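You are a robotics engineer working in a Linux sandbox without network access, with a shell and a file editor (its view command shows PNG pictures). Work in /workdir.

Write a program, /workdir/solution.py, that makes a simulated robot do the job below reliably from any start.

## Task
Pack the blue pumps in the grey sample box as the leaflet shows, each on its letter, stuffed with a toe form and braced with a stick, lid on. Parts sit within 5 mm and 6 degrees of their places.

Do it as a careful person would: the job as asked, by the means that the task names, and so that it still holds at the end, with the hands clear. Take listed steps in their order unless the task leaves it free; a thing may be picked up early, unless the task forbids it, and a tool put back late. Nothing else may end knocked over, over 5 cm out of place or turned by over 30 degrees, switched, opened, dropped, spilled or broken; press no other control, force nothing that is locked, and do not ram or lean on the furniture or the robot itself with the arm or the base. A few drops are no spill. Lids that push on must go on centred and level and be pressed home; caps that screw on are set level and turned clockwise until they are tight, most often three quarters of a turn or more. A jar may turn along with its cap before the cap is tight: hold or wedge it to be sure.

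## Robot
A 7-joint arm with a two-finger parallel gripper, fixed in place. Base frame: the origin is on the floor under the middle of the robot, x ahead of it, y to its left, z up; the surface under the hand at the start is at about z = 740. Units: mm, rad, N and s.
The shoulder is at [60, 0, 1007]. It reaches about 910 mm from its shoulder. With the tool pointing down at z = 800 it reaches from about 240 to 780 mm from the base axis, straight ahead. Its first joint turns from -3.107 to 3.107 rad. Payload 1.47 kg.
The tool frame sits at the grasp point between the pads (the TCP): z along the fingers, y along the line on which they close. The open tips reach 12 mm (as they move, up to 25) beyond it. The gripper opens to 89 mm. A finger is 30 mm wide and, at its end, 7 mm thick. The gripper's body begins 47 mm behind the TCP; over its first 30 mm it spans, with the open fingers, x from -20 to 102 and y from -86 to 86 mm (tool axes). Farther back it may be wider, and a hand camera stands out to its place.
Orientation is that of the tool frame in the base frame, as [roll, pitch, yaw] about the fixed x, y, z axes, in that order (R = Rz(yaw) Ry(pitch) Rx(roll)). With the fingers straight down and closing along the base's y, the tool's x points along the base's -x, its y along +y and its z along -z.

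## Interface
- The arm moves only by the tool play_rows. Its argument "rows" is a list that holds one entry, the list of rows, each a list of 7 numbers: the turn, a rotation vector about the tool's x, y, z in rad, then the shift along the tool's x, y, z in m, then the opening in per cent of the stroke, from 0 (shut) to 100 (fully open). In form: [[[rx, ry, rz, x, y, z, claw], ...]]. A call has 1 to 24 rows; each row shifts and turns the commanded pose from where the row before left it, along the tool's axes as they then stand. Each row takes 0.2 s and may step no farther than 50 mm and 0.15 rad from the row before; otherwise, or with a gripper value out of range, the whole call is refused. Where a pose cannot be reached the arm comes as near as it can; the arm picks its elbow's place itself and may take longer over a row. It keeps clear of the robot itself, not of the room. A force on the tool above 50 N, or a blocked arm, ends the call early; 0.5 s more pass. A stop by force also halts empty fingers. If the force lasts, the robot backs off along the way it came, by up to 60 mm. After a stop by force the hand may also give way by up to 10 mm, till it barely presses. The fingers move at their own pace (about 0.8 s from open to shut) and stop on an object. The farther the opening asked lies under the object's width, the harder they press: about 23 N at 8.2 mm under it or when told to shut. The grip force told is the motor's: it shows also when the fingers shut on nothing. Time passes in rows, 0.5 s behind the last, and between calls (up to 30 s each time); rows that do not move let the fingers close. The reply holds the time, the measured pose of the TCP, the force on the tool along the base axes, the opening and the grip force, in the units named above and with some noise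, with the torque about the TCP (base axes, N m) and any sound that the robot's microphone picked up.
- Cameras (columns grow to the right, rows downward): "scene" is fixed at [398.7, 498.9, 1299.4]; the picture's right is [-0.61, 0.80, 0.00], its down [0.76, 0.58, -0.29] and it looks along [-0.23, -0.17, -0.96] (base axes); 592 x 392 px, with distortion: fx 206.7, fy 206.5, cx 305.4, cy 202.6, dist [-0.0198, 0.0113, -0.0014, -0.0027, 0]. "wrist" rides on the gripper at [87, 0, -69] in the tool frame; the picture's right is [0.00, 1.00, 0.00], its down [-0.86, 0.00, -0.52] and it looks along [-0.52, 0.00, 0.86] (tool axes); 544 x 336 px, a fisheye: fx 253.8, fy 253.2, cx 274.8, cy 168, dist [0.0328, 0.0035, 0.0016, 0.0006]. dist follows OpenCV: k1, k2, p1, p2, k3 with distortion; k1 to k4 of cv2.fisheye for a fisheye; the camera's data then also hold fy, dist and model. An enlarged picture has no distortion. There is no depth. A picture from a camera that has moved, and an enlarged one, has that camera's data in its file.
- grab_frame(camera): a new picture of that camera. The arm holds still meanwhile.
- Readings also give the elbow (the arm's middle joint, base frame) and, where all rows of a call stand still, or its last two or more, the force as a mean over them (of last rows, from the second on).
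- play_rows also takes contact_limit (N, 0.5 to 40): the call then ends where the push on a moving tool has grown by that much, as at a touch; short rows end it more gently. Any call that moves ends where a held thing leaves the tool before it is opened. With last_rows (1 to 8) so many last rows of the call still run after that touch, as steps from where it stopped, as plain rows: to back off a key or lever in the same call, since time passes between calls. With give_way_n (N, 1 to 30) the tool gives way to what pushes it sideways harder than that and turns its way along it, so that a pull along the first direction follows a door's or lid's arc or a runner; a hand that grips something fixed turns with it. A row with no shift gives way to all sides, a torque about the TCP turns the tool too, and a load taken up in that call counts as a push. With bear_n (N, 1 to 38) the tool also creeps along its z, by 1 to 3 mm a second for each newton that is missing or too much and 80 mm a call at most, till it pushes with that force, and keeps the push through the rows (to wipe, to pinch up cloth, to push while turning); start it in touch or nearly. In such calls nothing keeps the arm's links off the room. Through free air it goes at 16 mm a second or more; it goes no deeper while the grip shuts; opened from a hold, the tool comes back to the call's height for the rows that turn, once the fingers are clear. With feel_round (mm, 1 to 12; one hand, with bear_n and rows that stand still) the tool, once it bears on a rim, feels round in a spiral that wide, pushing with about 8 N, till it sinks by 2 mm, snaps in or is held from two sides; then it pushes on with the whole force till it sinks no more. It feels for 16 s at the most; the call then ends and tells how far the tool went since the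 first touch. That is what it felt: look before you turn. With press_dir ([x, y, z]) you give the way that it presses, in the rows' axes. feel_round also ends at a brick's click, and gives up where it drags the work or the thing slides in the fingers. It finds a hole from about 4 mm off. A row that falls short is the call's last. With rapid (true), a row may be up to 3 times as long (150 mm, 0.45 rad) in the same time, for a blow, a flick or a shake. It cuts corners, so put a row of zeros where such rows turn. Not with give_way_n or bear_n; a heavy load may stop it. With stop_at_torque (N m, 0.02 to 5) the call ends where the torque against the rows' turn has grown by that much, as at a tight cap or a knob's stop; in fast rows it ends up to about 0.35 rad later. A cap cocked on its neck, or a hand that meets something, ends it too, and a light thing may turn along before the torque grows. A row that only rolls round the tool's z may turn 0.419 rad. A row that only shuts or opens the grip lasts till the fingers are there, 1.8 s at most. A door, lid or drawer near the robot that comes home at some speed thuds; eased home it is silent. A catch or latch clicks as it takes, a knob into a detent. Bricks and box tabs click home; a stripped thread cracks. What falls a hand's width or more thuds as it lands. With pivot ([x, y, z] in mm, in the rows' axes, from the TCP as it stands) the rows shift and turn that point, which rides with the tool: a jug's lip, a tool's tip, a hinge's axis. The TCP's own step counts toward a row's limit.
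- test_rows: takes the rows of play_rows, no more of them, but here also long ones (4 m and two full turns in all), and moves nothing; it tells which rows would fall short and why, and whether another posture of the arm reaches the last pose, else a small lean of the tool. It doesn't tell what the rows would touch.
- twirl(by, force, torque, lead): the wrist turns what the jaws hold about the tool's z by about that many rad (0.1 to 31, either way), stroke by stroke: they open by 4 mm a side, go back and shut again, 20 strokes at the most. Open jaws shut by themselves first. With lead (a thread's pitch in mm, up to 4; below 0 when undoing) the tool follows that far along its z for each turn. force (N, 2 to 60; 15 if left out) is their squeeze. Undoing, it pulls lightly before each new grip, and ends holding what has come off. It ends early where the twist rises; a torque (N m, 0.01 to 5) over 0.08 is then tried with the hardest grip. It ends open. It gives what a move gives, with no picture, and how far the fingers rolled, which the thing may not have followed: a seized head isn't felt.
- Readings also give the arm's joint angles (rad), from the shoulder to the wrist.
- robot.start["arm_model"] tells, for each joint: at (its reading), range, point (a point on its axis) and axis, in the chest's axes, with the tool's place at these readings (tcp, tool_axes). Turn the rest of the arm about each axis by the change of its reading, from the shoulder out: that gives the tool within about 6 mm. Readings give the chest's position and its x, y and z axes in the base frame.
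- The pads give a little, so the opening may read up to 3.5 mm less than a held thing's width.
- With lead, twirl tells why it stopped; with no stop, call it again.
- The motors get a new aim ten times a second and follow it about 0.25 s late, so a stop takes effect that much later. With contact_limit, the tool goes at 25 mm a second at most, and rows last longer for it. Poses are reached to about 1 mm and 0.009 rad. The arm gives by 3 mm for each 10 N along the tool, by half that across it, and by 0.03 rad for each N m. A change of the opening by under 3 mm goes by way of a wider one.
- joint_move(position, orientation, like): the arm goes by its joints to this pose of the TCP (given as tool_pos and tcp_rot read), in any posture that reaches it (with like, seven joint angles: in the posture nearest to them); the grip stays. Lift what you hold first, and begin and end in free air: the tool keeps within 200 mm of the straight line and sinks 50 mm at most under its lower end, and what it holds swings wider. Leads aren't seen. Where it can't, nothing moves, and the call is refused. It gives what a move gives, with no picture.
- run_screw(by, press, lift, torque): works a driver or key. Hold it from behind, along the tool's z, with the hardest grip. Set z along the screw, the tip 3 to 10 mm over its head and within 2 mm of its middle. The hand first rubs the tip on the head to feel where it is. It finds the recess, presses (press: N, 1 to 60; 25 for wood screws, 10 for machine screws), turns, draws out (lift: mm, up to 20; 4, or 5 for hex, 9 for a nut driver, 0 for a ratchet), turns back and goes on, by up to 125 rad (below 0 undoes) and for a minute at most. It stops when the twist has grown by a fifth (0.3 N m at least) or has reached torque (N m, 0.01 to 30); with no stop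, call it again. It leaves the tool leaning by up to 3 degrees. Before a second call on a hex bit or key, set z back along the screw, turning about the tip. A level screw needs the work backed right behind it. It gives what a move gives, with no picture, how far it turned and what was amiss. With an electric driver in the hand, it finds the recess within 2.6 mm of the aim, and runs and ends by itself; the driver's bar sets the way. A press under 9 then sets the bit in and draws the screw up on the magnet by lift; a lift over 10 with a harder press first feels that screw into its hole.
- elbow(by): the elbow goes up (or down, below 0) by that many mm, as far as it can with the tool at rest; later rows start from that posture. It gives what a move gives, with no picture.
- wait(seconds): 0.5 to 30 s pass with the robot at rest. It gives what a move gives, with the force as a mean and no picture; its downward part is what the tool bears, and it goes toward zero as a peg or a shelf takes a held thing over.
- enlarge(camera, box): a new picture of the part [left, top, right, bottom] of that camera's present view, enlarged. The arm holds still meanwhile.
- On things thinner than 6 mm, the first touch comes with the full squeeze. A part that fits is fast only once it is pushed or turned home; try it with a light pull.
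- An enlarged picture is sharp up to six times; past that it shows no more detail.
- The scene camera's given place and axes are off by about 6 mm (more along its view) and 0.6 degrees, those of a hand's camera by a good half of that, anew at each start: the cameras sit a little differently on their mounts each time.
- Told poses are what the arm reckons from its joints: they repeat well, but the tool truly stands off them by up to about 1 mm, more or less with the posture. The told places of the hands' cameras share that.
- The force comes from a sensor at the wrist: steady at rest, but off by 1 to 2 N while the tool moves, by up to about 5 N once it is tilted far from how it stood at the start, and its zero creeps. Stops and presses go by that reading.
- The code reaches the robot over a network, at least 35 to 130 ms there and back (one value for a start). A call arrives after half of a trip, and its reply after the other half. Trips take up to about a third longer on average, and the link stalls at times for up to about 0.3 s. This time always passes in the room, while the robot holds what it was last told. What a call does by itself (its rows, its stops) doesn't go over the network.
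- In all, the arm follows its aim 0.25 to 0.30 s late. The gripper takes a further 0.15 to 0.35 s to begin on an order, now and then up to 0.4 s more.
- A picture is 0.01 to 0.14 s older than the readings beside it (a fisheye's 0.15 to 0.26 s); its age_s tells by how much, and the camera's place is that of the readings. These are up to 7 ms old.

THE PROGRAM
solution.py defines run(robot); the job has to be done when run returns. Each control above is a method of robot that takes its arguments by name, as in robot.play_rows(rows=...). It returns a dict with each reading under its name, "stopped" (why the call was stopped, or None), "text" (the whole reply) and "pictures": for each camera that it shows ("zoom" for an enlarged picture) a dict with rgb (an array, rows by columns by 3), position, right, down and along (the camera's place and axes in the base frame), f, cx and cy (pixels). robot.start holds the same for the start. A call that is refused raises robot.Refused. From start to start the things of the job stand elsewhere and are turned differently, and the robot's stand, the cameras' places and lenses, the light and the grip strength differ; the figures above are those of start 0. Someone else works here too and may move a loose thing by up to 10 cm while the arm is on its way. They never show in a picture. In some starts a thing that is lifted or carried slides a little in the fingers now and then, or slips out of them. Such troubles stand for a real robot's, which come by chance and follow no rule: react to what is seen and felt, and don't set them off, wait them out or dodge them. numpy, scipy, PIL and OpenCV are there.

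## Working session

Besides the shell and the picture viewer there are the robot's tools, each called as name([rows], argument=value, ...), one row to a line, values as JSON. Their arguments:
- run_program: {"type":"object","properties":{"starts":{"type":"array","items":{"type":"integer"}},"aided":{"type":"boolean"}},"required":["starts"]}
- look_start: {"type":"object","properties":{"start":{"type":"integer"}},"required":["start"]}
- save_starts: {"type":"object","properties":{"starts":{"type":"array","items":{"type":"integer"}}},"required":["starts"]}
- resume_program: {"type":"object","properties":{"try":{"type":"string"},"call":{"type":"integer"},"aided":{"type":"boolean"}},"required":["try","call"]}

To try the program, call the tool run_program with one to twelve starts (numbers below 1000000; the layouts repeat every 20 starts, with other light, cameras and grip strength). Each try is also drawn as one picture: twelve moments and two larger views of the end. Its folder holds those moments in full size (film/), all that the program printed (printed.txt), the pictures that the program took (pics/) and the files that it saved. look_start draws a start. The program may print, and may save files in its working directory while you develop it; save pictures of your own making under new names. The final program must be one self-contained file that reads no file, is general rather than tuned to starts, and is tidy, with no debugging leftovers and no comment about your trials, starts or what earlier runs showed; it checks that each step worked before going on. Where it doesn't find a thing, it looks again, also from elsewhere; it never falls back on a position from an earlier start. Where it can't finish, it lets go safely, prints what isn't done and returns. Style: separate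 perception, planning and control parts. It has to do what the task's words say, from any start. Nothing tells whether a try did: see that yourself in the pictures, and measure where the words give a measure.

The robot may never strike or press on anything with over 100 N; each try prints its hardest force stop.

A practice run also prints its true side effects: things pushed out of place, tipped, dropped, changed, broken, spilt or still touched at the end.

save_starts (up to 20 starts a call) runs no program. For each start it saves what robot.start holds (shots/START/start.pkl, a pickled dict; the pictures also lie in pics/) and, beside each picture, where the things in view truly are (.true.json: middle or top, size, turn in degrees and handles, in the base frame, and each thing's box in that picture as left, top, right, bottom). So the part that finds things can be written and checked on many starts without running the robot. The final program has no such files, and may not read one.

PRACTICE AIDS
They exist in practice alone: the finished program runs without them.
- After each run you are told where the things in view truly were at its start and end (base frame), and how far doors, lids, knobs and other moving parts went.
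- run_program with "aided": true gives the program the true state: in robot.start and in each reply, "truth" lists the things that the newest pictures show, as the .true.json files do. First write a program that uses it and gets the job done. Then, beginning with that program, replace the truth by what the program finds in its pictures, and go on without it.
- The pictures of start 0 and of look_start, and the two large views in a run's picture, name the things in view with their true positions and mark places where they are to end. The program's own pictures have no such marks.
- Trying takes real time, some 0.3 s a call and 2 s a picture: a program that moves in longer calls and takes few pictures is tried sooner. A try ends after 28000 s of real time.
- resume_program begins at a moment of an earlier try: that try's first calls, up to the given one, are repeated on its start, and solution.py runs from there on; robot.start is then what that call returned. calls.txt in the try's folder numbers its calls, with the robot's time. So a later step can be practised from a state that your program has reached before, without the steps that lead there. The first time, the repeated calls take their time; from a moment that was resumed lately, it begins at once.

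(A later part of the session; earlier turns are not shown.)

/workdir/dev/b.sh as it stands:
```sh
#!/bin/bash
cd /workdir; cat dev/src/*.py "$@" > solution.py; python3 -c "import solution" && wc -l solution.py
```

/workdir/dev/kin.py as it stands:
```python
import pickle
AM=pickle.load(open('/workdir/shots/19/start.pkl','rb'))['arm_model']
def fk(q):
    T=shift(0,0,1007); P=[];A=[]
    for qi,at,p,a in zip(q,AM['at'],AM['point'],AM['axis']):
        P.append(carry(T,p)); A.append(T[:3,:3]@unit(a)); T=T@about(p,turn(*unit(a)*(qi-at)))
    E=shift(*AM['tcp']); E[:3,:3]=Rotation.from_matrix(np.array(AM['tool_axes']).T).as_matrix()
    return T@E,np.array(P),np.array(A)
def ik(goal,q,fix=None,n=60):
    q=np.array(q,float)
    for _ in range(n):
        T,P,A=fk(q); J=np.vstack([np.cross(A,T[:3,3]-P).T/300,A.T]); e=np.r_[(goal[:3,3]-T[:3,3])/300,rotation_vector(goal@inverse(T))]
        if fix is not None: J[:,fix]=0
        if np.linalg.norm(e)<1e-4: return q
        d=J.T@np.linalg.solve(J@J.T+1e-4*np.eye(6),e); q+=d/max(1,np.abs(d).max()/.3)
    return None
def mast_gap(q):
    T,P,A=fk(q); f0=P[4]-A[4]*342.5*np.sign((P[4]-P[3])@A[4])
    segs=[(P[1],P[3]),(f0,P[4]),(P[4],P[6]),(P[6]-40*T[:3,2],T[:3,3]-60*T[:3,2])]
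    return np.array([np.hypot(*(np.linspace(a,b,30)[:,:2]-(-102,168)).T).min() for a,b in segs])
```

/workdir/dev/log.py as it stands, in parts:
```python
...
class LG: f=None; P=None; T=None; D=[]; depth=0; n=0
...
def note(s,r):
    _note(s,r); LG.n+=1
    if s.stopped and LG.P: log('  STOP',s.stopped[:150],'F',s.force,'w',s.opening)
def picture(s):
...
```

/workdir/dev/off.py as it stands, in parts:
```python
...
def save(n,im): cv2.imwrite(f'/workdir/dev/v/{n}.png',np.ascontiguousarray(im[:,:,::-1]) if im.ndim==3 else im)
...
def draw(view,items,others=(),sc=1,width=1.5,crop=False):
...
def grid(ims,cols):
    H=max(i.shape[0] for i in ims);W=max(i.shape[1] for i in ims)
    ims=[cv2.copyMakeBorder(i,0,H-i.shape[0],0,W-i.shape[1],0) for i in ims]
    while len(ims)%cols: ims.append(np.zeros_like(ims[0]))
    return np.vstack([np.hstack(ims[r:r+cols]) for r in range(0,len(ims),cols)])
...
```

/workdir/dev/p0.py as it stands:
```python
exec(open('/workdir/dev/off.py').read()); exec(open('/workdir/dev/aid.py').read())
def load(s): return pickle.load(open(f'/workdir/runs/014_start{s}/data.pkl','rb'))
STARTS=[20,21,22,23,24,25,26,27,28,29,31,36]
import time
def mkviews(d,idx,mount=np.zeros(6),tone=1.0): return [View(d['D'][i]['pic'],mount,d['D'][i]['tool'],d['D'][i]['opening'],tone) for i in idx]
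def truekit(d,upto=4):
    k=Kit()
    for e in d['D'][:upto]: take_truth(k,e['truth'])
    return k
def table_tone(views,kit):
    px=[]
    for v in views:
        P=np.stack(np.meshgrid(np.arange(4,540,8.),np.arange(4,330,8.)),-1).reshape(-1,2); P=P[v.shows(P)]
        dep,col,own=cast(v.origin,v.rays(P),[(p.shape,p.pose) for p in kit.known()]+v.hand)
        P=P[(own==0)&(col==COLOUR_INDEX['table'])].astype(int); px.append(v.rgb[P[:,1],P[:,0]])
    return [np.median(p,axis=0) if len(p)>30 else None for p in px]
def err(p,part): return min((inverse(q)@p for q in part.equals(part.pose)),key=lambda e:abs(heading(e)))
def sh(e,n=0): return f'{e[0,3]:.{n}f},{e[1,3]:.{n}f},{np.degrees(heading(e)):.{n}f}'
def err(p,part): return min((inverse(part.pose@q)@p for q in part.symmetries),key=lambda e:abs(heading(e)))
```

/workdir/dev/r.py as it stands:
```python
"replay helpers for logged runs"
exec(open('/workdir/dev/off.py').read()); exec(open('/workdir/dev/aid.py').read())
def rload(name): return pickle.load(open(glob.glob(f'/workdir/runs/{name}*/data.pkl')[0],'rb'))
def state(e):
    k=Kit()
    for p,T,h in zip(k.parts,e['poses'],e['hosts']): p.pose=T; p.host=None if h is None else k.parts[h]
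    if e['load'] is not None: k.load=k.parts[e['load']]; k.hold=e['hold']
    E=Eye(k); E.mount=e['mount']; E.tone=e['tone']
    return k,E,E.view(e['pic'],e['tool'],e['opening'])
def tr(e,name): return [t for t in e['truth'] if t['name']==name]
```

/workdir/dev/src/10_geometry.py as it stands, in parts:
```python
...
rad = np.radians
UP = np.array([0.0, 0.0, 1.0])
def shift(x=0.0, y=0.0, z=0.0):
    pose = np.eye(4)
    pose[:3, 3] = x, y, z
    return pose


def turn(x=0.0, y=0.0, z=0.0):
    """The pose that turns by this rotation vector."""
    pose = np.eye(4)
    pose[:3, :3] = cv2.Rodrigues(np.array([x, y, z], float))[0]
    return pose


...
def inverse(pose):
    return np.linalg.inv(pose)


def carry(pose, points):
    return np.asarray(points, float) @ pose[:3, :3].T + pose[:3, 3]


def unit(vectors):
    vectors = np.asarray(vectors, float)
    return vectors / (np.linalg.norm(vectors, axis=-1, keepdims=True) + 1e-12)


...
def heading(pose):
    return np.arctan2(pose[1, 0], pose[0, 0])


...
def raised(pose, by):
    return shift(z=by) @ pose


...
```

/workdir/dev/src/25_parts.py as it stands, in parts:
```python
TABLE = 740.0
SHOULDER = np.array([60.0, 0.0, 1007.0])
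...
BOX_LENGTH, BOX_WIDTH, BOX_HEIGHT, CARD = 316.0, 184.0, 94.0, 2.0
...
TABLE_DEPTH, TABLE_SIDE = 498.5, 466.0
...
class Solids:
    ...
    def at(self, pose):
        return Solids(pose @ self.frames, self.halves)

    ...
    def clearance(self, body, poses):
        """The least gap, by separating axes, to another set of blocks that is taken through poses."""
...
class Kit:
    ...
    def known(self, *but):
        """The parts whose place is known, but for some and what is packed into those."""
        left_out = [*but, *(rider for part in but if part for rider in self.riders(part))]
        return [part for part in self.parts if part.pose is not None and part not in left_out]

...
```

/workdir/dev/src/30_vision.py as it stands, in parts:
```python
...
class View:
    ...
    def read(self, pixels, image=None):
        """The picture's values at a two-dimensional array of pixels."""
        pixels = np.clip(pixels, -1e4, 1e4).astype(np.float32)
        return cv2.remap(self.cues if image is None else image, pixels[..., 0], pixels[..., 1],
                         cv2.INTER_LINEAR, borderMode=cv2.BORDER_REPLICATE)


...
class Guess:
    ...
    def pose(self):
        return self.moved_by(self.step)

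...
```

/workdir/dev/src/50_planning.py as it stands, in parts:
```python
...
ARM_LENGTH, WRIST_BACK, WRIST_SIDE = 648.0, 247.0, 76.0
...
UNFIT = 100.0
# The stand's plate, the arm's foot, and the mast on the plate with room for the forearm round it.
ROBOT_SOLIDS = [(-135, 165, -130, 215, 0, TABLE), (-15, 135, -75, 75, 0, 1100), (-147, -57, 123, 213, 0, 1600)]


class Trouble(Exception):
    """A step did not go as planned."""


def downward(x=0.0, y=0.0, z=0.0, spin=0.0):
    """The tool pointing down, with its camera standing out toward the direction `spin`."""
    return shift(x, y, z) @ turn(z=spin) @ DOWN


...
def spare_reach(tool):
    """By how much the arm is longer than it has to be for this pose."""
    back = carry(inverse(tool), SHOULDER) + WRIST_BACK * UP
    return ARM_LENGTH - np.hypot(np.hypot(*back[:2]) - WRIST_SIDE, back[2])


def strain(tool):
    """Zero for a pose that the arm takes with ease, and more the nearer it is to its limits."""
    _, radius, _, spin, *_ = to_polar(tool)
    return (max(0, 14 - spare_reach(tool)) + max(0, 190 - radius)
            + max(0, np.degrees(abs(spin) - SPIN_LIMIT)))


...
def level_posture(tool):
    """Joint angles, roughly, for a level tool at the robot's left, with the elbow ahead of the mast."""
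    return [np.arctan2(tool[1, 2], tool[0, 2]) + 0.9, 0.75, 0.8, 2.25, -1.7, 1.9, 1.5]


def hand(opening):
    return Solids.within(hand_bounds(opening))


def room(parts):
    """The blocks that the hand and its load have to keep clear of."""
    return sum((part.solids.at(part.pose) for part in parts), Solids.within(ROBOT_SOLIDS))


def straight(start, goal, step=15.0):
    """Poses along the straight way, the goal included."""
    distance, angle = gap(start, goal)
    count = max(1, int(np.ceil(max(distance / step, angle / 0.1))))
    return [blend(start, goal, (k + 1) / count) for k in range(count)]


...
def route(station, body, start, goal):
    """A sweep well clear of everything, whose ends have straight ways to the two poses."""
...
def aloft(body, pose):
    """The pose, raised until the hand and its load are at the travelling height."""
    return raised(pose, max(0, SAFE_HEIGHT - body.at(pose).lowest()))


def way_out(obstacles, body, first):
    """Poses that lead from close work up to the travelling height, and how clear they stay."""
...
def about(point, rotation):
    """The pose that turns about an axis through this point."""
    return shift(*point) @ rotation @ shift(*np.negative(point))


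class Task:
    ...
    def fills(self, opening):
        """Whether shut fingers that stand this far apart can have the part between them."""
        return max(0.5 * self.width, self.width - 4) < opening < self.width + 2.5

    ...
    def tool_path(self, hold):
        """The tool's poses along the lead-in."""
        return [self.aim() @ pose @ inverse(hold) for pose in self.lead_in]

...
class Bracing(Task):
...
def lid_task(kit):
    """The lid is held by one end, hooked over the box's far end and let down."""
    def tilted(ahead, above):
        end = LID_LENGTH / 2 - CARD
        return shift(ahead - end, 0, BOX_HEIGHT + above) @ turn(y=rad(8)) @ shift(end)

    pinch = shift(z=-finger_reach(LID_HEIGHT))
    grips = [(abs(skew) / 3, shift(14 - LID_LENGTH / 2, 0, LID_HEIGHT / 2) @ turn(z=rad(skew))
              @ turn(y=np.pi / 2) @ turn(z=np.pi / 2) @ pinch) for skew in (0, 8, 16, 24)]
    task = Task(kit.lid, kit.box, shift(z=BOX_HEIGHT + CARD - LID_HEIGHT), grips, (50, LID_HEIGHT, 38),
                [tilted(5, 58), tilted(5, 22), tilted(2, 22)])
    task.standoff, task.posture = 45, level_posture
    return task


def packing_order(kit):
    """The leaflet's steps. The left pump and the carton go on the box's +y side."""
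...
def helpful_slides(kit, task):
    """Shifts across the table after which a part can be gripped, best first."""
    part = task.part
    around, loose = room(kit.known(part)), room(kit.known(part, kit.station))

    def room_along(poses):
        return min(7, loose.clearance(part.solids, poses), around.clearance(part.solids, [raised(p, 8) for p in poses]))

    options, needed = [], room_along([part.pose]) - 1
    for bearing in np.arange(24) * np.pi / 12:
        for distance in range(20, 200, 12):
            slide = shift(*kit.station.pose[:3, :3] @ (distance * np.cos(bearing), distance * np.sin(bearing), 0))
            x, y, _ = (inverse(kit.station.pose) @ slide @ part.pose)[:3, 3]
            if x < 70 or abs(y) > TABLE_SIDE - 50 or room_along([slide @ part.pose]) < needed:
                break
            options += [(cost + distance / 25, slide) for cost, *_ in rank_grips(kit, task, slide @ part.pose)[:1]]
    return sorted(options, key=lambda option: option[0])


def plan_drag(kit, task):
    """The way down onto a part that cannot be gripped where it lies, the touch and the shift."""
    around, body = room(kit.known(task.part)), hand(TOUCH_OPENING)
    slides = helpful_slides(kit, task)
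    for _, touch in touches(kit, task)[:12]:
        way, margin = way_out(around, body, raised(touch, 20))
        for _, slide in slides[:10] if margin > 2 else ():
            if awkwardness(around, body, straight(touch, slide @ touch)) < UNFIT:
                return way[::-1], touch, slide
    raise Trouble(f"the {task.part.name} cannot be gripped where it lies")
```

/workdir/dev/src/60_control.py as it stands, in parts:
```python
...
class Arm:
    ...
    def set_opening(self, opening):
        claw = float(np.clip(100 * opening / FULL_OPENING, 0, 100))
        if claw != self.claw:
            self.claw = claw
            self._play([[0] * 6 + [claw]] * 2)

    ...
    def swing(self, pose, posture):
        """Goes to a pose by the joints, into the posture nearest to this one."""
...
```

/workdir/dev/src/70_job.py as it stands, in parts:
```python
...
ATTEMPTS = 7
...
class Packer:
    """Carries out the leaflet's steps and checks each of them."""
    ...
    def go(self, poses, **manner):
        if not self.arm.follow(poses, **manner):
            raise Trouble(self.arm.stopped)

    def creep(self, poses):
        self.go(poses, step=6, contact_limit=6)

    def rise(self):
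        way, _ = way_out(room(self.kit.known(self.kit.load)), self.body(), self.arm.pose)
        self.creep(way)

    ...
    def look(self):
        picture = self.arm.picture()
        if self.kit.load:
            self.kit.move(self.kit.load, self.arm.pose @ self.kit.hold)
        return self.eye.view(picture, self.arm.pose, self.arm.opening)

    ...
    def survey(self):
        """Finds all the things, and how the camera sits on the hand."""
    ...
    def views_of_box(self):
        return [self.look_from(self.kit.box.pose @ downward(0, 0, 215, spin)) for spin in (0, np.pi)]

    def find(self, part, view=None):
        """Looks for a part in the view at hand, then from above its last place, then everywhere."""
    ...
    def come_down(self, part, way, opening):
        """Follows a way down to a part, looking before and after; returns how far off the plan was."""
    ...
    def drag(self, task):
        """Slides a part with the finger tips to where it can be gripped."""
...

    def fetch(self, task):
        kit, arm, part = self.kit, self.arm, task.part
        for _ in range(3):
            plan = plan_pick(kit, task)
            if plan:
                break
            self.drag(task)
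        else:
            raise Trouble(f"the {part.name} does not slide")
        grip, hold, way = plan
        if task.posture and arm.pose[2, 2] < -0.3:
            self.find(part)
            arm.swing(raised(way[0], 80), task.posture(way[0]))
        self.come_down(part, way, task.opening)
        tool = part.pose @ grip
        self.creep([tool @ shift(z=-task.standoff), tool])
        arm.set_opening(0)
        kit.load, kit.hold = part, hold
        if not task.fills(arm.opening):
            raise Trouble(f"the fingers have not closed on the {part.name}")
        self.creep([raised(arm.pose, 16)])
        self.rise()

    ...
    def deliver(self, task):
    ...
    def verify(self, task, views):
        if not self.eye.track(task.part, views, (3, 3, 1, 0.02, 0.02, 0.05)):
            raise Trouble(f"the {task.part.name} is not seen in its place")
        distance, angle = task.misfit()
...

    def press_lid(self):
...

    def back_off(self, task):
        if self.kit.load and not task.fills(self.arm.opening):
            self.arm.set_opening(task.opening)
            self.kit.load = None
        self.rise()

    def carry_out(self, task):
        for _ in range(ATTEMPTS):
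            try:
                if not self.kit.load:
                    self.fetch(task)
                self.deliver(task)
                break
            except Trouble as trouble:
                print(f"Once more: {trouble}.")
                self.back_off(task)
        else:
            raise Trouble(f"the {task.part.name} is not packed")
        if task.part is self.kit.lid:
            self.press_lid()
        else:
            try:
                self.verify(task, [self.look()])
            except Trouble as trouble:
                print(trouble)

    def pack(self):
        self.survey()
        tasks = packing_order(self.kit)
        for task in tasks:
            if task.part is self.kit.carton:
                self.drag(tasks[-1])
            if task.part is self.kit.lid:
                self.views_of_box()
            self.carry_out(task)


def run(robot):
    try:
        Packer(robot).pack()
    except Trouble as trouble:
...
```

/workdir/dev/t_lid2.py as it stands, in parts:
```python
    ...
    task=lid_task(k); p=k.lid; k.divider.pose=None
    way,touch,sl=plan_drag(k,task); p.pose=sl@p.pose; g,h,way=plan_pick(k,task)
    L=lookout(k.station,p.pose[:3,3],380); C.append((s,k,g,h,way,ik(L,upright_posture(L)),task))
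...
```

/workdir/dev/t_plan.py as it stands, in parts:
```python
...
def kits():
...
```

```bash
cd /workdir; cat > /tmp/t.py <<'E'
exec(open('/workdir/dev/t_plan.py').read().split('for s,k in kits():')[0]); exec(open('/workdir/dev/kin.py').read())
for s,k in kits():
    t=lid_task(k); S=inverse(k.station.pose)
    print(s%20,round(np.degrees(heading(k.station.pose))),'box',(S@k.box.pose)[:2,3],round(np.degrees(heading(S@k.box.pose))+90),'lid',(S@k.lid.pose)[:2,3],round(np.degrees(heading(S@k.lid.pose))),'spare',np.array([min(map(spare_reach,t.tool_path(inverse(g)))) for c,g in t.grips]))
# true reach
rng=np.random.default_rng(0); R=np.array(AM['range']); T=t.tool_path(inverse(t.grips[0][1]))[-1]; d=unit(T[:3,3]-T[:3,2]*247-SHOULDER)
q=rad([37,55,15,75,-64,131,54])
for e in range(0,200,4):
    G=shift(*d*e)@T; q2=ik(G,q)
    if q2 is None: break
    q=q2
    if spare_reach(G)<20: print(round(spare_reach(G)),np.degrees(q))
E
python3 /tmp/t.py
```

```text
0 45 box [236.  18.] 0 lid [200. 319.] -1 spare [ 14.  47.  82. 118.]
1 0 box [224.  -7.] 0 lid [203. 333.] 3 spare [ 82. 116. 152. 188.]
2 0 box [222.  17.] 6 lid [198. 322.] -7 spare [101. 136. 171. 208.]
3 0 box [226.   9.] 4 lid [212. 288.] 1 spare [ 93. 127. 163. 200.]
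4 45 box [217.  40.] -7 lid [190. 330.] 0 spare [-29.   2.  35.  70.]
5 45 box [219.  41.] -5 lid [213. 335.] -3 spare [-19.  12.  45.  80.]
6 0 box [222.  37.] 8 lid [203. 325.] -2 spare [ 98. 132. 168. 204.]
7 45 box [231.  19.] 2 lid [212. 305.] -2 spare [ 28.  61.  96. 133.]
8 45 box [231.  43.] 5 lid [190. 334.] -1 spare [ 26.  60.  95. 132.]
9 0 box [233.  19.] 1 lid [198. 335.] 3 spare [-13.  18.  52.  87.]
11 0 box [216.  -7.] -7 lid [204. 325.] -8 spare [ 36.  63.  91. 122.]
16 0 box [207.  15.] 0 lid [188. 314.] -6 spare [ 78. 111. 145. 181.]
10 45 box [208.  -5.] -1 lid [202. 284.] 4 spare [ 43.  76. 111. 147.]
12 45 box [217.  -9.] 4 lid [210. 330.] 3 spare [ 70. 104. 139. 176.]
13 45 box [214.  -4.] -4 lid [202. 330.] -8 spare [ 22.  54.  89. 124.]
14 45 box [212.  17.] 1 lid [209. 324.] 2 spare [ 36.  69. 103. 139.]
15 45 box [212.  -5.] 1 lid [186. 276.] -1 spare [ 52.  85. 120. 156.]
17 45 box [231.   1.] 4 lid [200. 349.] 2 spare [ 53.  87. 123. 160.]
18 45 box [225.   9.] 2 lid [196. 328.] 3 spare [ 39.  72. 107. 144.]
19 0 box [225.  -2.] -4 lid [197. 344.] -1 spare [ 55.  88. 123. 159.]
19 [ 38.  72.  12.  47. -65. 129.  46.]
15 [ 38.  74.  12.  44. -65. 129.  44.]
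11 [ 39.  76.  11.  40. -66. 130.  42.]
7 [ 40.  78.  11.  36. -67. 130.  40.]
3 [ 41.  82.   9.  30. -68. 131.  37.]
```

```bash
cd /workdir; python3 - <<'E'
p='dev/src/50_planning.py'; s=open(p).read()
s=s.replace('''(-15, 135, -75, 75, 0, 1100), (-147, -57, 123, 213, 0, 1600)]''','''(-15, 135, -75, 75, 0, 1100),
                (-147, -57, 123, 213, 0, TABLE + 100), (-167, -37, 103, 233, TABLE + 100, 1600)]''')
s=s.replace('''            x, y, _ = (inverse(kit.station.pose) @ slide @ part.pose)[:3, 3]
            if x < 70 or abs(y) > TABLE_SIDE - 50 or room_along([slide @ part.pose]) < needed:
''','''            x, y, _ = carry(inverse(kit.station.pose) @ slide @ part.pose, part.shape.corners).T
            if (x.mean() < max(70, 0.6 * part.shape.radius) or np.abs(y).max() > TABLE_SIDE + 4
                    or room_along([slide @ part.pose]) < needed):
''')
s=s.replace("for skew in (0, 8, 16, 24)]","for skew in range(-4, 25, 4)]")
s=s.replace("+ 0.9, 0.75, 0.8, 2.25, -1.7, 1.9, 1.5]","+ 0.6, 1.05, 1.4, 2.1, -1.6, 2.35, 0.95]")
open(p,'w').write(s)
E
cat > /tmp/t.py <<'E'
__name__='x'; exec(open('/workdir/dev/t_lid2.py').read())
for s,k,g,h,way,q0,task in C:
    S=inverse(k.station.pose); H=shift(*k.station.pose[:3,:3]@(40,90,80))@way[0]
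    q=q1=ik(H,level_posture(H)); G=[]
    for T in straight(H,way[0],40)+straight(way[0],way[1],40)+straight(way[1],way[2],40)+straight(way[2],k.lid.pose@g,40): q=ik(T,q); G.append(mast_gap(q).min())
    qg=q; body=hand(32)+k.lid.solids.at(h); w,mg=way_out(room(k.known(k.lid)),body,raised(k.lid.pose@g,16)); tp=task.tool_path(h); G2=[];E=[]
    for T in w[:2]+straight(w[1],w[2],40)+route(k.station,body,w[2],aloft(body,tp[0]))+tp:
        q=ik(T,q); G2.append(mast_gap(q).min()); E.append(fk(q)[1][3][2]-740)
    path=[q0+(q1-q0)*t for t in np.linspace(0,1,12)]
    print(s,(S@k.lid.pose)[:2,3],f'skew {np.degrees(np.arctan2(g[1,2],g[0,2])):.0f}',np.degrees(q1),np.degrees(q),'gaps',round(min(G)),round(min(G2)),round(min(mast_gap(x).min() for x in path)),'elbow z',round(min(E)),'sink',np.min([fk(x)[0][2,3]-740 for x in path]).round())
E
python3 /tmp/t.py
```

```text
20 [134. 337.] skew 0 [  78.   48.   76.  121. -115.  132.   42.] [  77.   81.   49.   41. -100.  143.   45.] gaps 83 86 99 elbow z 280 sink 112.0
21 [137. 351.] skew 0 [  23.   44.   84.  134. -112.  131.   46.] [ 14.  67.  50.  75. -83. 140.  63.] gaps 151 170 217 elbow z 352 sink 106.0
22 [130. 322.] skew 0 [  35.   48.   77.  121. -107.  139.   48.] [ 13.  67.  56.  81. -86. 142.  66.] gaps 199 210 212 elbow z 337 sink 130.0
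23 [135. 309.] skew 0 [  20.   44.   89.  138. -107.  134.   50.] [ 15.  66.  51.  78. -83. 139.  64.] gaps 133 159 206 elbow z 358 sink 111.0
24 [121. 370.] skew 12 [  78.   46.   77.  125. -122.  124.   39.] [  76.   81.   55.   45. -106.  144.   46.] gaps 68 51 93 elbow z 282 sink 104.0
25 [136. 356.] skew 12 [  78.   47.   76.  123. -121.  125.   39.] [  74.   79.   56.   52. -105.  144.   49.] gaps 74 56 99 elbow z 293 sink 106.0
26 [137. 343.] skew 0 [  30.   46.   80.  126. -110.  135.   46.] [ 16.  67.  56.  80. -86. 142.  65.] gaps 179 197 216 elbow z 346 sink 117.0
27 [134. 326.] skew 0 [  77.   48.   76.  122. -114.  133.   43.] [ 73.  78.  53.  51. -98. 144.  50.] gaps 83 85 99 elbow z 296 sink 113.0
28 [136. 349.] skew 0 [  80.   48.   74.  119. -116.  131.   41.] [  75.   79.   54.   50. -100.  145.   49.] gaps 91 94 101 elbow z 294 sink 112.0
29 [132. 353.] skew 8 [  32.   47.   76.  123. -123.  122.   38.] [  37.   80.   51.   45. -101.  143.   46.] gaps 193 222 227 elbow z 286 sink 100.0
31 [127. 304.] skew 0 [  65.   56.   65.   93. -110.  144.   41.] [ 30.  78.  58.  54. -77. 154.  73.] gaps 191 206 189 elbow z 296 sink 168.0
36 [132. 314.] skew 0 [  32.   47.   79.  125. -106.  138.   49.] [ 16.  69.  54.  73. -83. 143.  65.] gaps 186 199 211 elbow z 342 sink 127.0
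10 [137. 349.] skew 0 [  72.   47.   76.  123. -122.  124.   39.] [ 66.  77.  59.  59. -96. 148.  57.] gaps 80 83 110 elbow z 305 sink 107.0
12 [133. 350.] skew 0 [  75.   48.   75.  121. -121.  125.   39.] [ 61.  74.  60.  70. -95. 147.  60.] gaps 85 89 107 elbow z 322 sink 110.0
13 [125. 310.] skew 0 [  85.   50.   72.  114. -111.  137.   43.] [ 72.  78.  50.  47. -94. 145.  51.] gaps 105 105 91 elbow z 293 sink 130.0
14 [132. 345.] skew 0 [  75.   48.   75.  120. -120.  126.   39.] [ 70.  78.  57.  55. -97. 148.  54.] gaps 87 90 105 elbow z 300 sink 112.0
15 [137. 325.] skew 0 [  76.   48.   74.  119. -119.  128.   40.] [ 64.  76.  59.  63. -96. 148.  58.] gaps 92 93 107 elbow z 311 sink 117.0
17 [135. 367.] skew 0 [  78.   48.   75.  120. -118.  129.   40.] [ 66.  74.  54.  64. -94. 143.  56.] gaps 85 90 103 elbow z 320 sink 107.0
18 [137. 362.] skew 0 [  75.   47.   77.  123. -118.  128.   41.] [ 69.  76.  54.  57. -95. 145.  54.] gaps 76 83 105 elbow z 308 sink 104.0
19 [129. 344.] skew 0 [  30.   46.   81.  128. -109.  135.   47.] [ 17.  71.  50.  64. -86. 142.  60.] gaps 171 189 214 elbow z 330 sink 117.0
```

```bash
cd /workdir; python3 - <<'E'
p='dev/src/50_planning.py'; s=open(p).read()
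old=s[s.index("# The stand's plate"):s.index("class Trouble")]
new='''# The stand's plate, the arm's foot, and the mast on the plate.
ROBOT_SOLIDS = [(-135, 165, -130, 215, 0, TABLE), (-15, 135, -75, 75, 0, 1100), (-127, -77, 143, 193, 0, 1600)]
MAST = np.array([-102.0, 168.0])


'''
s=s.replace(old,new)
s=s.replace('''    return (max(0, 14 - spare_reach(tool)) + max(0, 190 - radius)
''','''    past_mast = np.linalg.norm(carry(tool, -WRIST_BACK * UP)[:2] - MAST)
    return (max(0, 14 - spare_reach(tool)) + max(0, 190 - radius) + max(0, 185 - past_mast) / 3
''')
s=s.replace("@ turn(y=np.pi / 2) @ turn(z=np.pi / 2) @ pinch) for skew in range(-4, 25, 4)]","@ turn(y=np.pi / 2) @ turn(z=-np.pi / 2) @ pinch) for skew in range(-12, 17, 4)]")
s=s.replace("-1.6, 2.35, 0.95]","-1.8, 2.35, -2.3]")
s=s.replace('''def plan_drag(''','''def plan_box_turn(kit, closing):
    """A pinch on the box's near wall, and the least move of the box that brings the lid's seat in reach."""
    box, hold = kit.box, inverse(closing.grips[1][1])
    around, outline = room(kit.known(box)), kit.lid.solids.at(closing.seat) + box.solids.at(raised(np.eye(4), 8))
    for angle, pull in itertools.product((5, 10, 15, 20), (0, 15, 30)):
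        move = shift(*kit.station.pose[:3, 0] * -pull) @ about(box.pose[:3, 3], turn(z=rad(angle)))
        if (max(strain(move @ pose) for pose in closing.tool_path(hold)) == 0
                and around.clearance(outline, [move @ box.pose]) > 6):
            pinches = [box.pose @ downward(0, 1 - BOX_WIDTH / 2, BOX_HEIGHT + 10, spin) for spin in (0, np.pi)]
            return min(pinches, key=strain), move
    raise Trouble("the box stands out of reach for the lid")


def plan_drag(''')
open(p,'w').write(s)
p='dev/src/70_job.py'; s=open(p).read()
s=s.replace('''            arm.swing(raised(way[0], 80), task.posture(way[0]))
''','''            arm.swing(shift(*kit.station.pose[:3, :3] @ (40, 70, 80)) @ way[0], task.posture(way[0]))
''')
s=s.replace('''    def fetch(self, task):''','''    def turn_box(self, closing):
        """Takes the box by its wall and turns it a little toward the robot."""
        arm, box = self.arm, self.kit.box
        pinch, move = plan_box_turn(self.kit, closing)
        pinch = self.come_down(box, [raised(pinch, 45), raised(pinch, 30)], 18) @ pinch
        self.creep([pinch])
        arm.set_opening(0)
        if 1 < arm.opening < 4:
            self.go(straight(arm.pose, move @ arm.pose), step=4)
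            self.kit.move(box, move @ box.pose)
        arm.set_opening(18)
        self.go([raised(arm.pose, 110)], step=12)
        self.find(box, self.look())

    def stage_lid(self, closing):
        """Slides the lid out over the table's edge, which also makes room behind it."""
        if not helpful_slides(self.kit, closing):
            self.turn_box(closing)
        self.drag(closing)

    def fetch(self, task):''').replace('''                self.drag(tasks[-1])
''','''                self.stage_lid(tasks[-1])
''')
open(p,'w').write(s)
p='dev/t_lid2.py'; s=open(p).read()
s=s.replace("    way,touch,sl=plan_drag(k,task)","    if not helpful_slides(k,task): mv=plan_box_turn(k,task)[1]; print(s,'turn',np.degrees(heading(mv)),(mv@k.box.pose-k.box.pose)[:2,3]); k.box.pose=mv@k.box.pose\n    way,touch,sl=plan_drag(k,task)")
open(p,'w').write(s)
E
sed -i 's/@(40,90,80)/@(40,70,80)/; s/,np.degrees(q1),np.degrees(q),/,/' /tmp/t.py; python3 /tmp/t.py
cat > dev/res.py <<'E'
# resume support: RES=(run name, call)
def _survey(s):
    import glob
    D=pickle.load(open(glob.glob(f'/workdir/runs/{RES[0]}*/data.pkl')[0],'rb')); e=[e for e in D if e['n']<=RES[1]][-1]; k=s.kit; LG.D[:]=D[:7]; LG.n=RES[1]
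    for p,T,h in zip(k.parts,e['poses'],e['hosts']): p.pose=T; p.host=None if h is None else k.parts[h]
    if e['load'] is not None: k.load=k.parts[e['load']]; k.hold=e['hold']
    s.eye.mount=e['mount']; s.eye.tone=e['tone']; s.arm.claw=0. if k.load else 100*s.arm.opening/88.9
    if len(RES)>2: RES[2](s)
Packer.survey=_survey
_co=Packer.carry_out
Packer.carry_out=lambda s,t: None if t.part.host else _co(s,t)
_run2=run
def run(robot):
    robot.start=dict(robot.wait(seconds=.5)); _run2(robot)
E
echo "RES=('016_start20',295)" > /tmp/R.py; dev/b.sh dev/log.py dev/res.py /tmp/R.py
```

```text
24 turn 14.999999999999998 [0. 0.]
25 turn 10.0 [-21. -21.]
1876 solution.pyTraceback (most recent call last):
  File "/tmp/t.py", line 7, in <module>
    for T in w[:2]+straight(w[1],w[2],40)+route(k.station,body,w[2],aloft(body,tp[0]))+tp:
                                          ~~~~~^^^^^^^^^^^^^^^^^^^^^^^^^^^^^^^^^^^^^^^
  File "/workdir/dev/src/50_planning.py", line 127, in route
    raise Trouble("there is no clear way")
x.Trouble: there is no clear way
```

```bash
cd /workdir; sed -i 's/turn(z=-np.pi \/ 2) @ pinch/turn(z=np.pi \/ 2) @ pinch/; s/-1.8, 2.35, -2.3\]/-1.8, 2.35, 0.8]/' dev/src/50_planning.py; python3 /tmp/t.py; dev/b.sh dev/log.py dev/res.py /tmp/R.py
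```

```text
24 turn 14.999999999999998 [0. 0.]
25 turn 10.0 [-21. -21.]
20 [130. 359.] skew 0 gaps 98 101 101 elbow z 277 sink 105.0
21 [137. 351.] skew -4 gaps 170 190 217 elbow z 330 sink 103.0
22 [130. 322.] skew 0 gaps 199 209 212 elbow z 326 sink 120.0
23 [138. 362.] skew 0 gaps 172 194 220 elbow z 342 sink 101.0
24 [125. 347.] skew -4 gaps 102 102 96 elbow z 302 sink 109.0
25 [121. 335.] skew -4 gaps 110 110 92 elbow z 301 sink 117.0
26 [137. 343.] skew 0 gaps 179 197 216 elbow z 338 sink 108.0
27 [132. 351.] skew 0 gaps 99 102 101 elbow z 294 sink 106.0
28 [124. 352.] skew 0 gaps 94 96 96 elbow z 293 sink 106.0
29 [132. 353.] skew 8 gaps 192 221 227 elbow z 284 sink 91.0
31 [127. 304.] skew 0 gaps 194 209 189 elbow z 284 sink 157.0
36 [132. 314.] skew 0 gaps 186 198 211 elbow z 332 sink 117.0
10 [128. 358.] skew -8 gaps 101 86 99 elbow z 277 sink 107.0
12 [121. 353.] skew -8 gaps 104 104 94 elbow z 303 sink 110.0
13 [125. 310.] skew 0 gaps 108 106 93 elbow z 289 sink 120.0
14 [140. 364.] skew -4 gaps 100 104 108 elbow z 286 sink 103.0
15 [120. 342.] skew -4 gaps 104 103 92 elbow z 301 sink 113.0
17 [132. 349.] skew -8 gaps 107 108 101 elbow z 287 sink 110.0
18 [137. 362.] skew -4 gaps 93 95 106 elbow z 287 sink 101.0
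19 [129. 344.] skew 0 gaps 170 188 214 elbow z 325 sink 108.0
1876 solution.py
```

resume_program(try="016_start20", call=295, aided=true)

```text
start 20: the program ran to its end; ended at 632 s after 6 calls; force stops 0; side effects: none; picture: runs/018_start20/film.png
truly, at the start (base frame, mm): sample box middle [365.0, 390.0, 787.0], turned -45.0 degrees; sample box lid middle [126.0, 577.0, 756.0], turned 44.0 degrees; box divider middle [252.0, 272.0, 775.0], turned -44.0 degrees; left blue pump middle [553.0, 119.0, 781.0], turned -136.0 degrees; pulp toe form middle [548.0, 238.0, 755.0], turned -130.0 degrees; shoe stick middle [721.0, 229.0, 759.0], turned -96.0 degrees; right blue pump middle [487.0, 27.0, 781.0], turned -131.0 degrees; pulp toe form middle [630.0, 157.0, 755.0], turned -135.0 degrees; shoe stick middle [726.0, 271.0, 759.0], turned -96.0 degrees; drying sachet middle [700.0, 94.0, 748.0], turned -37.0 degrees; heel tip carton middle [300.0, 748.0, 752.0], turned -111.0 degrees; leaflet middle [510.0, 510.0, 963.0], turned -45.0 degrees
truly, at the end (base frame, mm): sample box middle [365.0, 390.0, 787.0], turned -45.0 degrees; sample box lid middle [76.0, 552.0, 756.0], turned 44.0 degrees; box divider middle [349.0, 407.0, 777.0], turned 135.0 degrees; left blue pump middle [378.0, 436.0, 783.0], turned -135.0 degrees; pulp toe form middle [415.0, 399.0, 763.0], turned -134.0 degrees; shoe stick middle [339.0, 346.0, 780.0], turned -138.0 degrees; right blue pump middle [313.0, 369.0, 783.0], turned 45.0 degrees; shoe stick middle [353.0, 461.0, 780.0], turned 40.0 degrees; drying sachet middle [426.0, 270.0, 805.0], turned -47.0 degrees; heel tip carton middle [490.0, 326.0, 804.0], turned 135.0 degrees; size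 label middle [-211.0, 709.0, 815.0], turned -45.0 degrees; label feeder middle [-185.0, 735.0, 777.0], turned -45.0 degrees; leaflet middle [510.0, 510.0, 963.0], turned -45.0 degrees
```

```bash
cd /workdir; sed -i 's/s.stopped\[:150\]/s.stopped[11:58]/' dev/log.py; cat runs/018_start20/log.txt
```

```text
[624|295] DRAG lid
[631|298]   elbow 38.0 24.0
[632|300]   #7 locat lid OK m0.70 n176 c0.93 (0.0,0.4,0.0,-0.4|t0/0) 
[632|300] PRINT Not done: the lid is not where it was.
[632|300] END cpu 3
```

```bash
cd /workdir; python3 - <<'E'
p='dev/src/70_job.py'; s=open(p).read()
old=s[s.index("    def back_off("):s.index("def run(robot)")]
new='''    def back_off(self, task):
        if self.kit.load and not task.fills(self.arm.opening):
            self.arm.set_opening(task.opening)
            self.kit.load = None
        self.rise()

    def insist(self, step, task):
        for _ in range(ATTEMPTS):
            try:
                return step(task)
            except Trouble as trouble:
                print(f"Once more: {trouble}.")
                self.back_off(task)
        raise Trouble(f"the {task.part.name} is not packed")

    def put_in(self, task):
        if not self.kit.load:
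            self.fetch(task)
        self.deliver(task)

    def carry_out(self, task):
        self.insist(self.put_in, task)
        if task.part is self.kit.lid:
            self.press_lid()
        else:
            try:
                self.verify(task, [self.look()])
            except Trouble as trouble:
                print(trouble)

    def pack(self):
        self.survey()
        tasks = packing_order(self.kit)
        for task in tasks:
            if task.part is self.kit.carton:
                self.insist(self.stage_lid, tasks[-1])
            if task.part is self.kit.lid:
                self.views_of_box()
            self.carry_out(task)


'''
s=s.replace(old,new); open(p,'w').write(s)
E
dev/b.sh dev/log.py dev/res.py /tmp/R.py
```

```text
1880 solution.py
```

resume_program(try="016_start20", call=295, aided=true)

```text
start 20: the program ran to its end; ended at 777 s after 90 calls; force stops 0; side effects: none; picture: runs/019_start20/film.png
truly, at the start (base frame, mm): sample box middle [365.0, 390.0, 787.0], turned -45.0 degrees; sample box lid middle [126.0, 577.0, 756.0], turned 44.0 degrees; box divider middle [252.0, 272.0, 775.0], turned -44.0 degrees; left blue pump middle [553.0, 119.0, 781.0], turned -136.0 degrees; pulp toe form middle [548.0, 238.0, 755.0], turned -130.0 degrees; shoe stick middle [721.0, 229.0, 759.0], turned -96.0 degrees; right blue pump middle [487.0, 27.0, 781.0], turned -131.0 degrees; pulp toe form middle [630.0, 157.0, 755.0], turned -135.0 degrees; shoe stick middle [726.0, 271.0, 759.0], turned -96.0 degrees; drying sachet middle [700.0, 94.0, 748.0], turned -37.0 degrees; heel tip carton middle [300.0, 748.0, 752.0], turned -111.0 degrees; leaflet middle [510.0, 510.0, 963.0], turned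 -45.0 degrees
truly, at the end (base frame, mm): sample box middle [363.0, 391.0, 787.0], turned -45.0 degrees; sample box lid middle [366.0, 388.0, 835.0], turned -44.0 degrees; leaflet middle [510.0, 510.0, 963.0], turned -45.0 degrees
truly, parts that move: pink shoebox right inner wall turns from 90 (shut) to 0 (open) degrees: 0 at the start, 0 to 0 on the way, 0 at the end; pink shoebox right wall top turns from 90 (shut) to 0 (open) degrees: 0 at the start, 0 to 0 on the way, 0 at the end; pink shoebox right outer wall turns from 90 (shut) to 0 (open) degrees: -0 at the start, -0 to -0 on the way, -0 at the end
```

```bash
cd /workdir; cat runs/019_start20/log.txt | cut -c1-170 | head -70
```

```text
[624|295] DRAG lid
[631|298]   elbow 38.0 25.0
[632|300]   #7 locat lid OK m0.67 n173 c0.94 (-0.3,0.4,0.0,-0.3|t0/0) 
[632|300] PRINT Once more: the lid is not where it was.
[633|301] DRAG lid
[638|304]   #8 locat lid OK m0.73 n173 c0.93 (0.1,0.2,0.0,-0.4|t0/0) 
[642|306]   #9 track lid OK m0.80 n124 c0.94 (0.9,-0.6,0.0,-0.3|t0/0) 
[645|307]   STOP row 12: the force on the tool changed by as muc F [-0.4  0.   0.8] w 2.9
[650|309]   short 1.5 0.001 q [ 72  27  22 110 -14  46  26]
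[656|313]   #10 locat lid OK m0.72 n174 c0.91 (-0.2,-0.3,0.0,-0.3|t0/0) 
[668|319] FETCH lid
[673|320]   short 2.1 0.007 q [ 43 -19  46 134  27  31 -20]
[674|321]   elbow 46.0 32.0
[675|323]   #13 locat lid OK m0.71 n173 c0.92 (-0.3,-0.5,0.0,-0.3|t0/0) 
[675|323] PRINT Once more: the arm cannot swing there: it found no way there; nothing moved.
[675|323] FETCH lid
[678|326]   #14 locat lid OK m0.71 n174 c0.90 (-0.2,-0.4,0.0,-0.3|t0/0) 
[686|330]   elbow 73.0 72.0
[687|332]   #15 locat lid OK m0.80 n201 c0.85 (0.2,-0.5,0.0,-0.3|t0/0) 
[696|335]   #16 track lid OK m0.78 n73 c0.27 (1.9,-2.0,0.0,-0.9|t0/0) 
[701|337]   shut 31.7
[710|340] DELIVER lid
[718|343]   elbow 56.0 22.0
[722|345]   #17 locat box OK m0.31 n117 c0.50 (0.7,-3.3,0.0,-0.3|t0/0) 
[722|345]   #17 refit lid OK m0.69 n135 c0.70 (1.3,-1.3,0.6,-0.7|t8/8) dh [ 0.9 -0.1  1.7] [0.  0.3 0.4]
[722|345]   #17 track box FAIL m0.30 n117 c0.49 (0.7,-3.3,0.0,-0.3|t0/0) 
[724|347]   #18 refit lid OK m0.67 n136 c0.70 (1.3,-0.8,0.7,-0.3|t8/8) dh [0.4 0.4 0.2] [-0.1  0.1  0. ]
[724|347]   #18 track box OK m0.37 n132 c0.50 (0.6,0.1,0.0,-0.3|t0/0) 
[732|350] PRINT Once more: the arm falls short.
[736|351] FETCH lid
[740|355]   #19 locat lid FAIL m0.25 n180 c0.17 (2.7,-2.3,50.7,-1.3|t8/5) 
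[745|358]   #20 locat lid FAIL m0.21 n225 c0.69 (2.7,-2.3,50.7,-1.3|t8/5) 
[748|359]   short 1.5 0.005 q [ 71  -2   9 116   1  34  -1]
[756|365]   short 1.9 0.005 q [ 35 -11 -17 125  -6  34   4]
[757|367]   #23 locat lid FAIL m0.13 n387 c0.77 (2.7,-2.3,50.7,-1.3|t8/5) 
[772|379]   #27 locat lid FAIL m0.25 n572 c0.75 (2.7,-2.3,50.7,-1.3|t8/5) 
[772|379] PRINT Once more: the lid is not to be seen.
[772|379] FETCH lid
[777|382]   #28 locat lid OK m0.45 n71 c0.84 (-56.9,41.3,-79.0,-0.4|t0/5) 
[777|382] PRINT Once more: the arm cannot swing there: it found no way there; nothing moved.
[777|382] FETCH lid
[777|382] DRAG lid
[777|382] PRINT Once more: the lid cannot be gripped where it lies.
[777|382] FETCH lid
[777|382] DRAG lid
[777|382] PRINT Once more: the lid cannot be gripped where it lies.
[777|382] FETCH lid
[777|382] DRAG lid
[777|382] PRINT Once more: the lid cannot be gripped where it lies.
[777|382] PRINT Not done: the lid is not packed.
[777|382] END cpu 25
```

```bash
cd /workdir; python3 - <<'E'
exec(open('/workdir/dev/r.py').read())
D=rload('019_start20'); ims=[]
for i in (15,16,17,18):
    k,E,v=state(D[i]); ps=[k.lid]+([k.box] if i>16 else [])
    ims.append(draw(v,[(p.shape,p.pose) for p in ps],[(q.shape,q.pose) for q in k.known(*ps)]+v.hand))
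save('a',grid(ims,2))
E
sed -n 347,351p runs/019_start20/calls.txt | cut -c1-200; tail -3 runs/019_start20/calls.txt
```

```text
347 724.1 s play_rows
348 724.2 s grab_frame
349 729.6 s play_rows
350 731.0 s play_rows
351 732.5 s play_rows
381 775.8 s play_rows
382 776.9 s play_rows
383 776.9 s grab_frame
```

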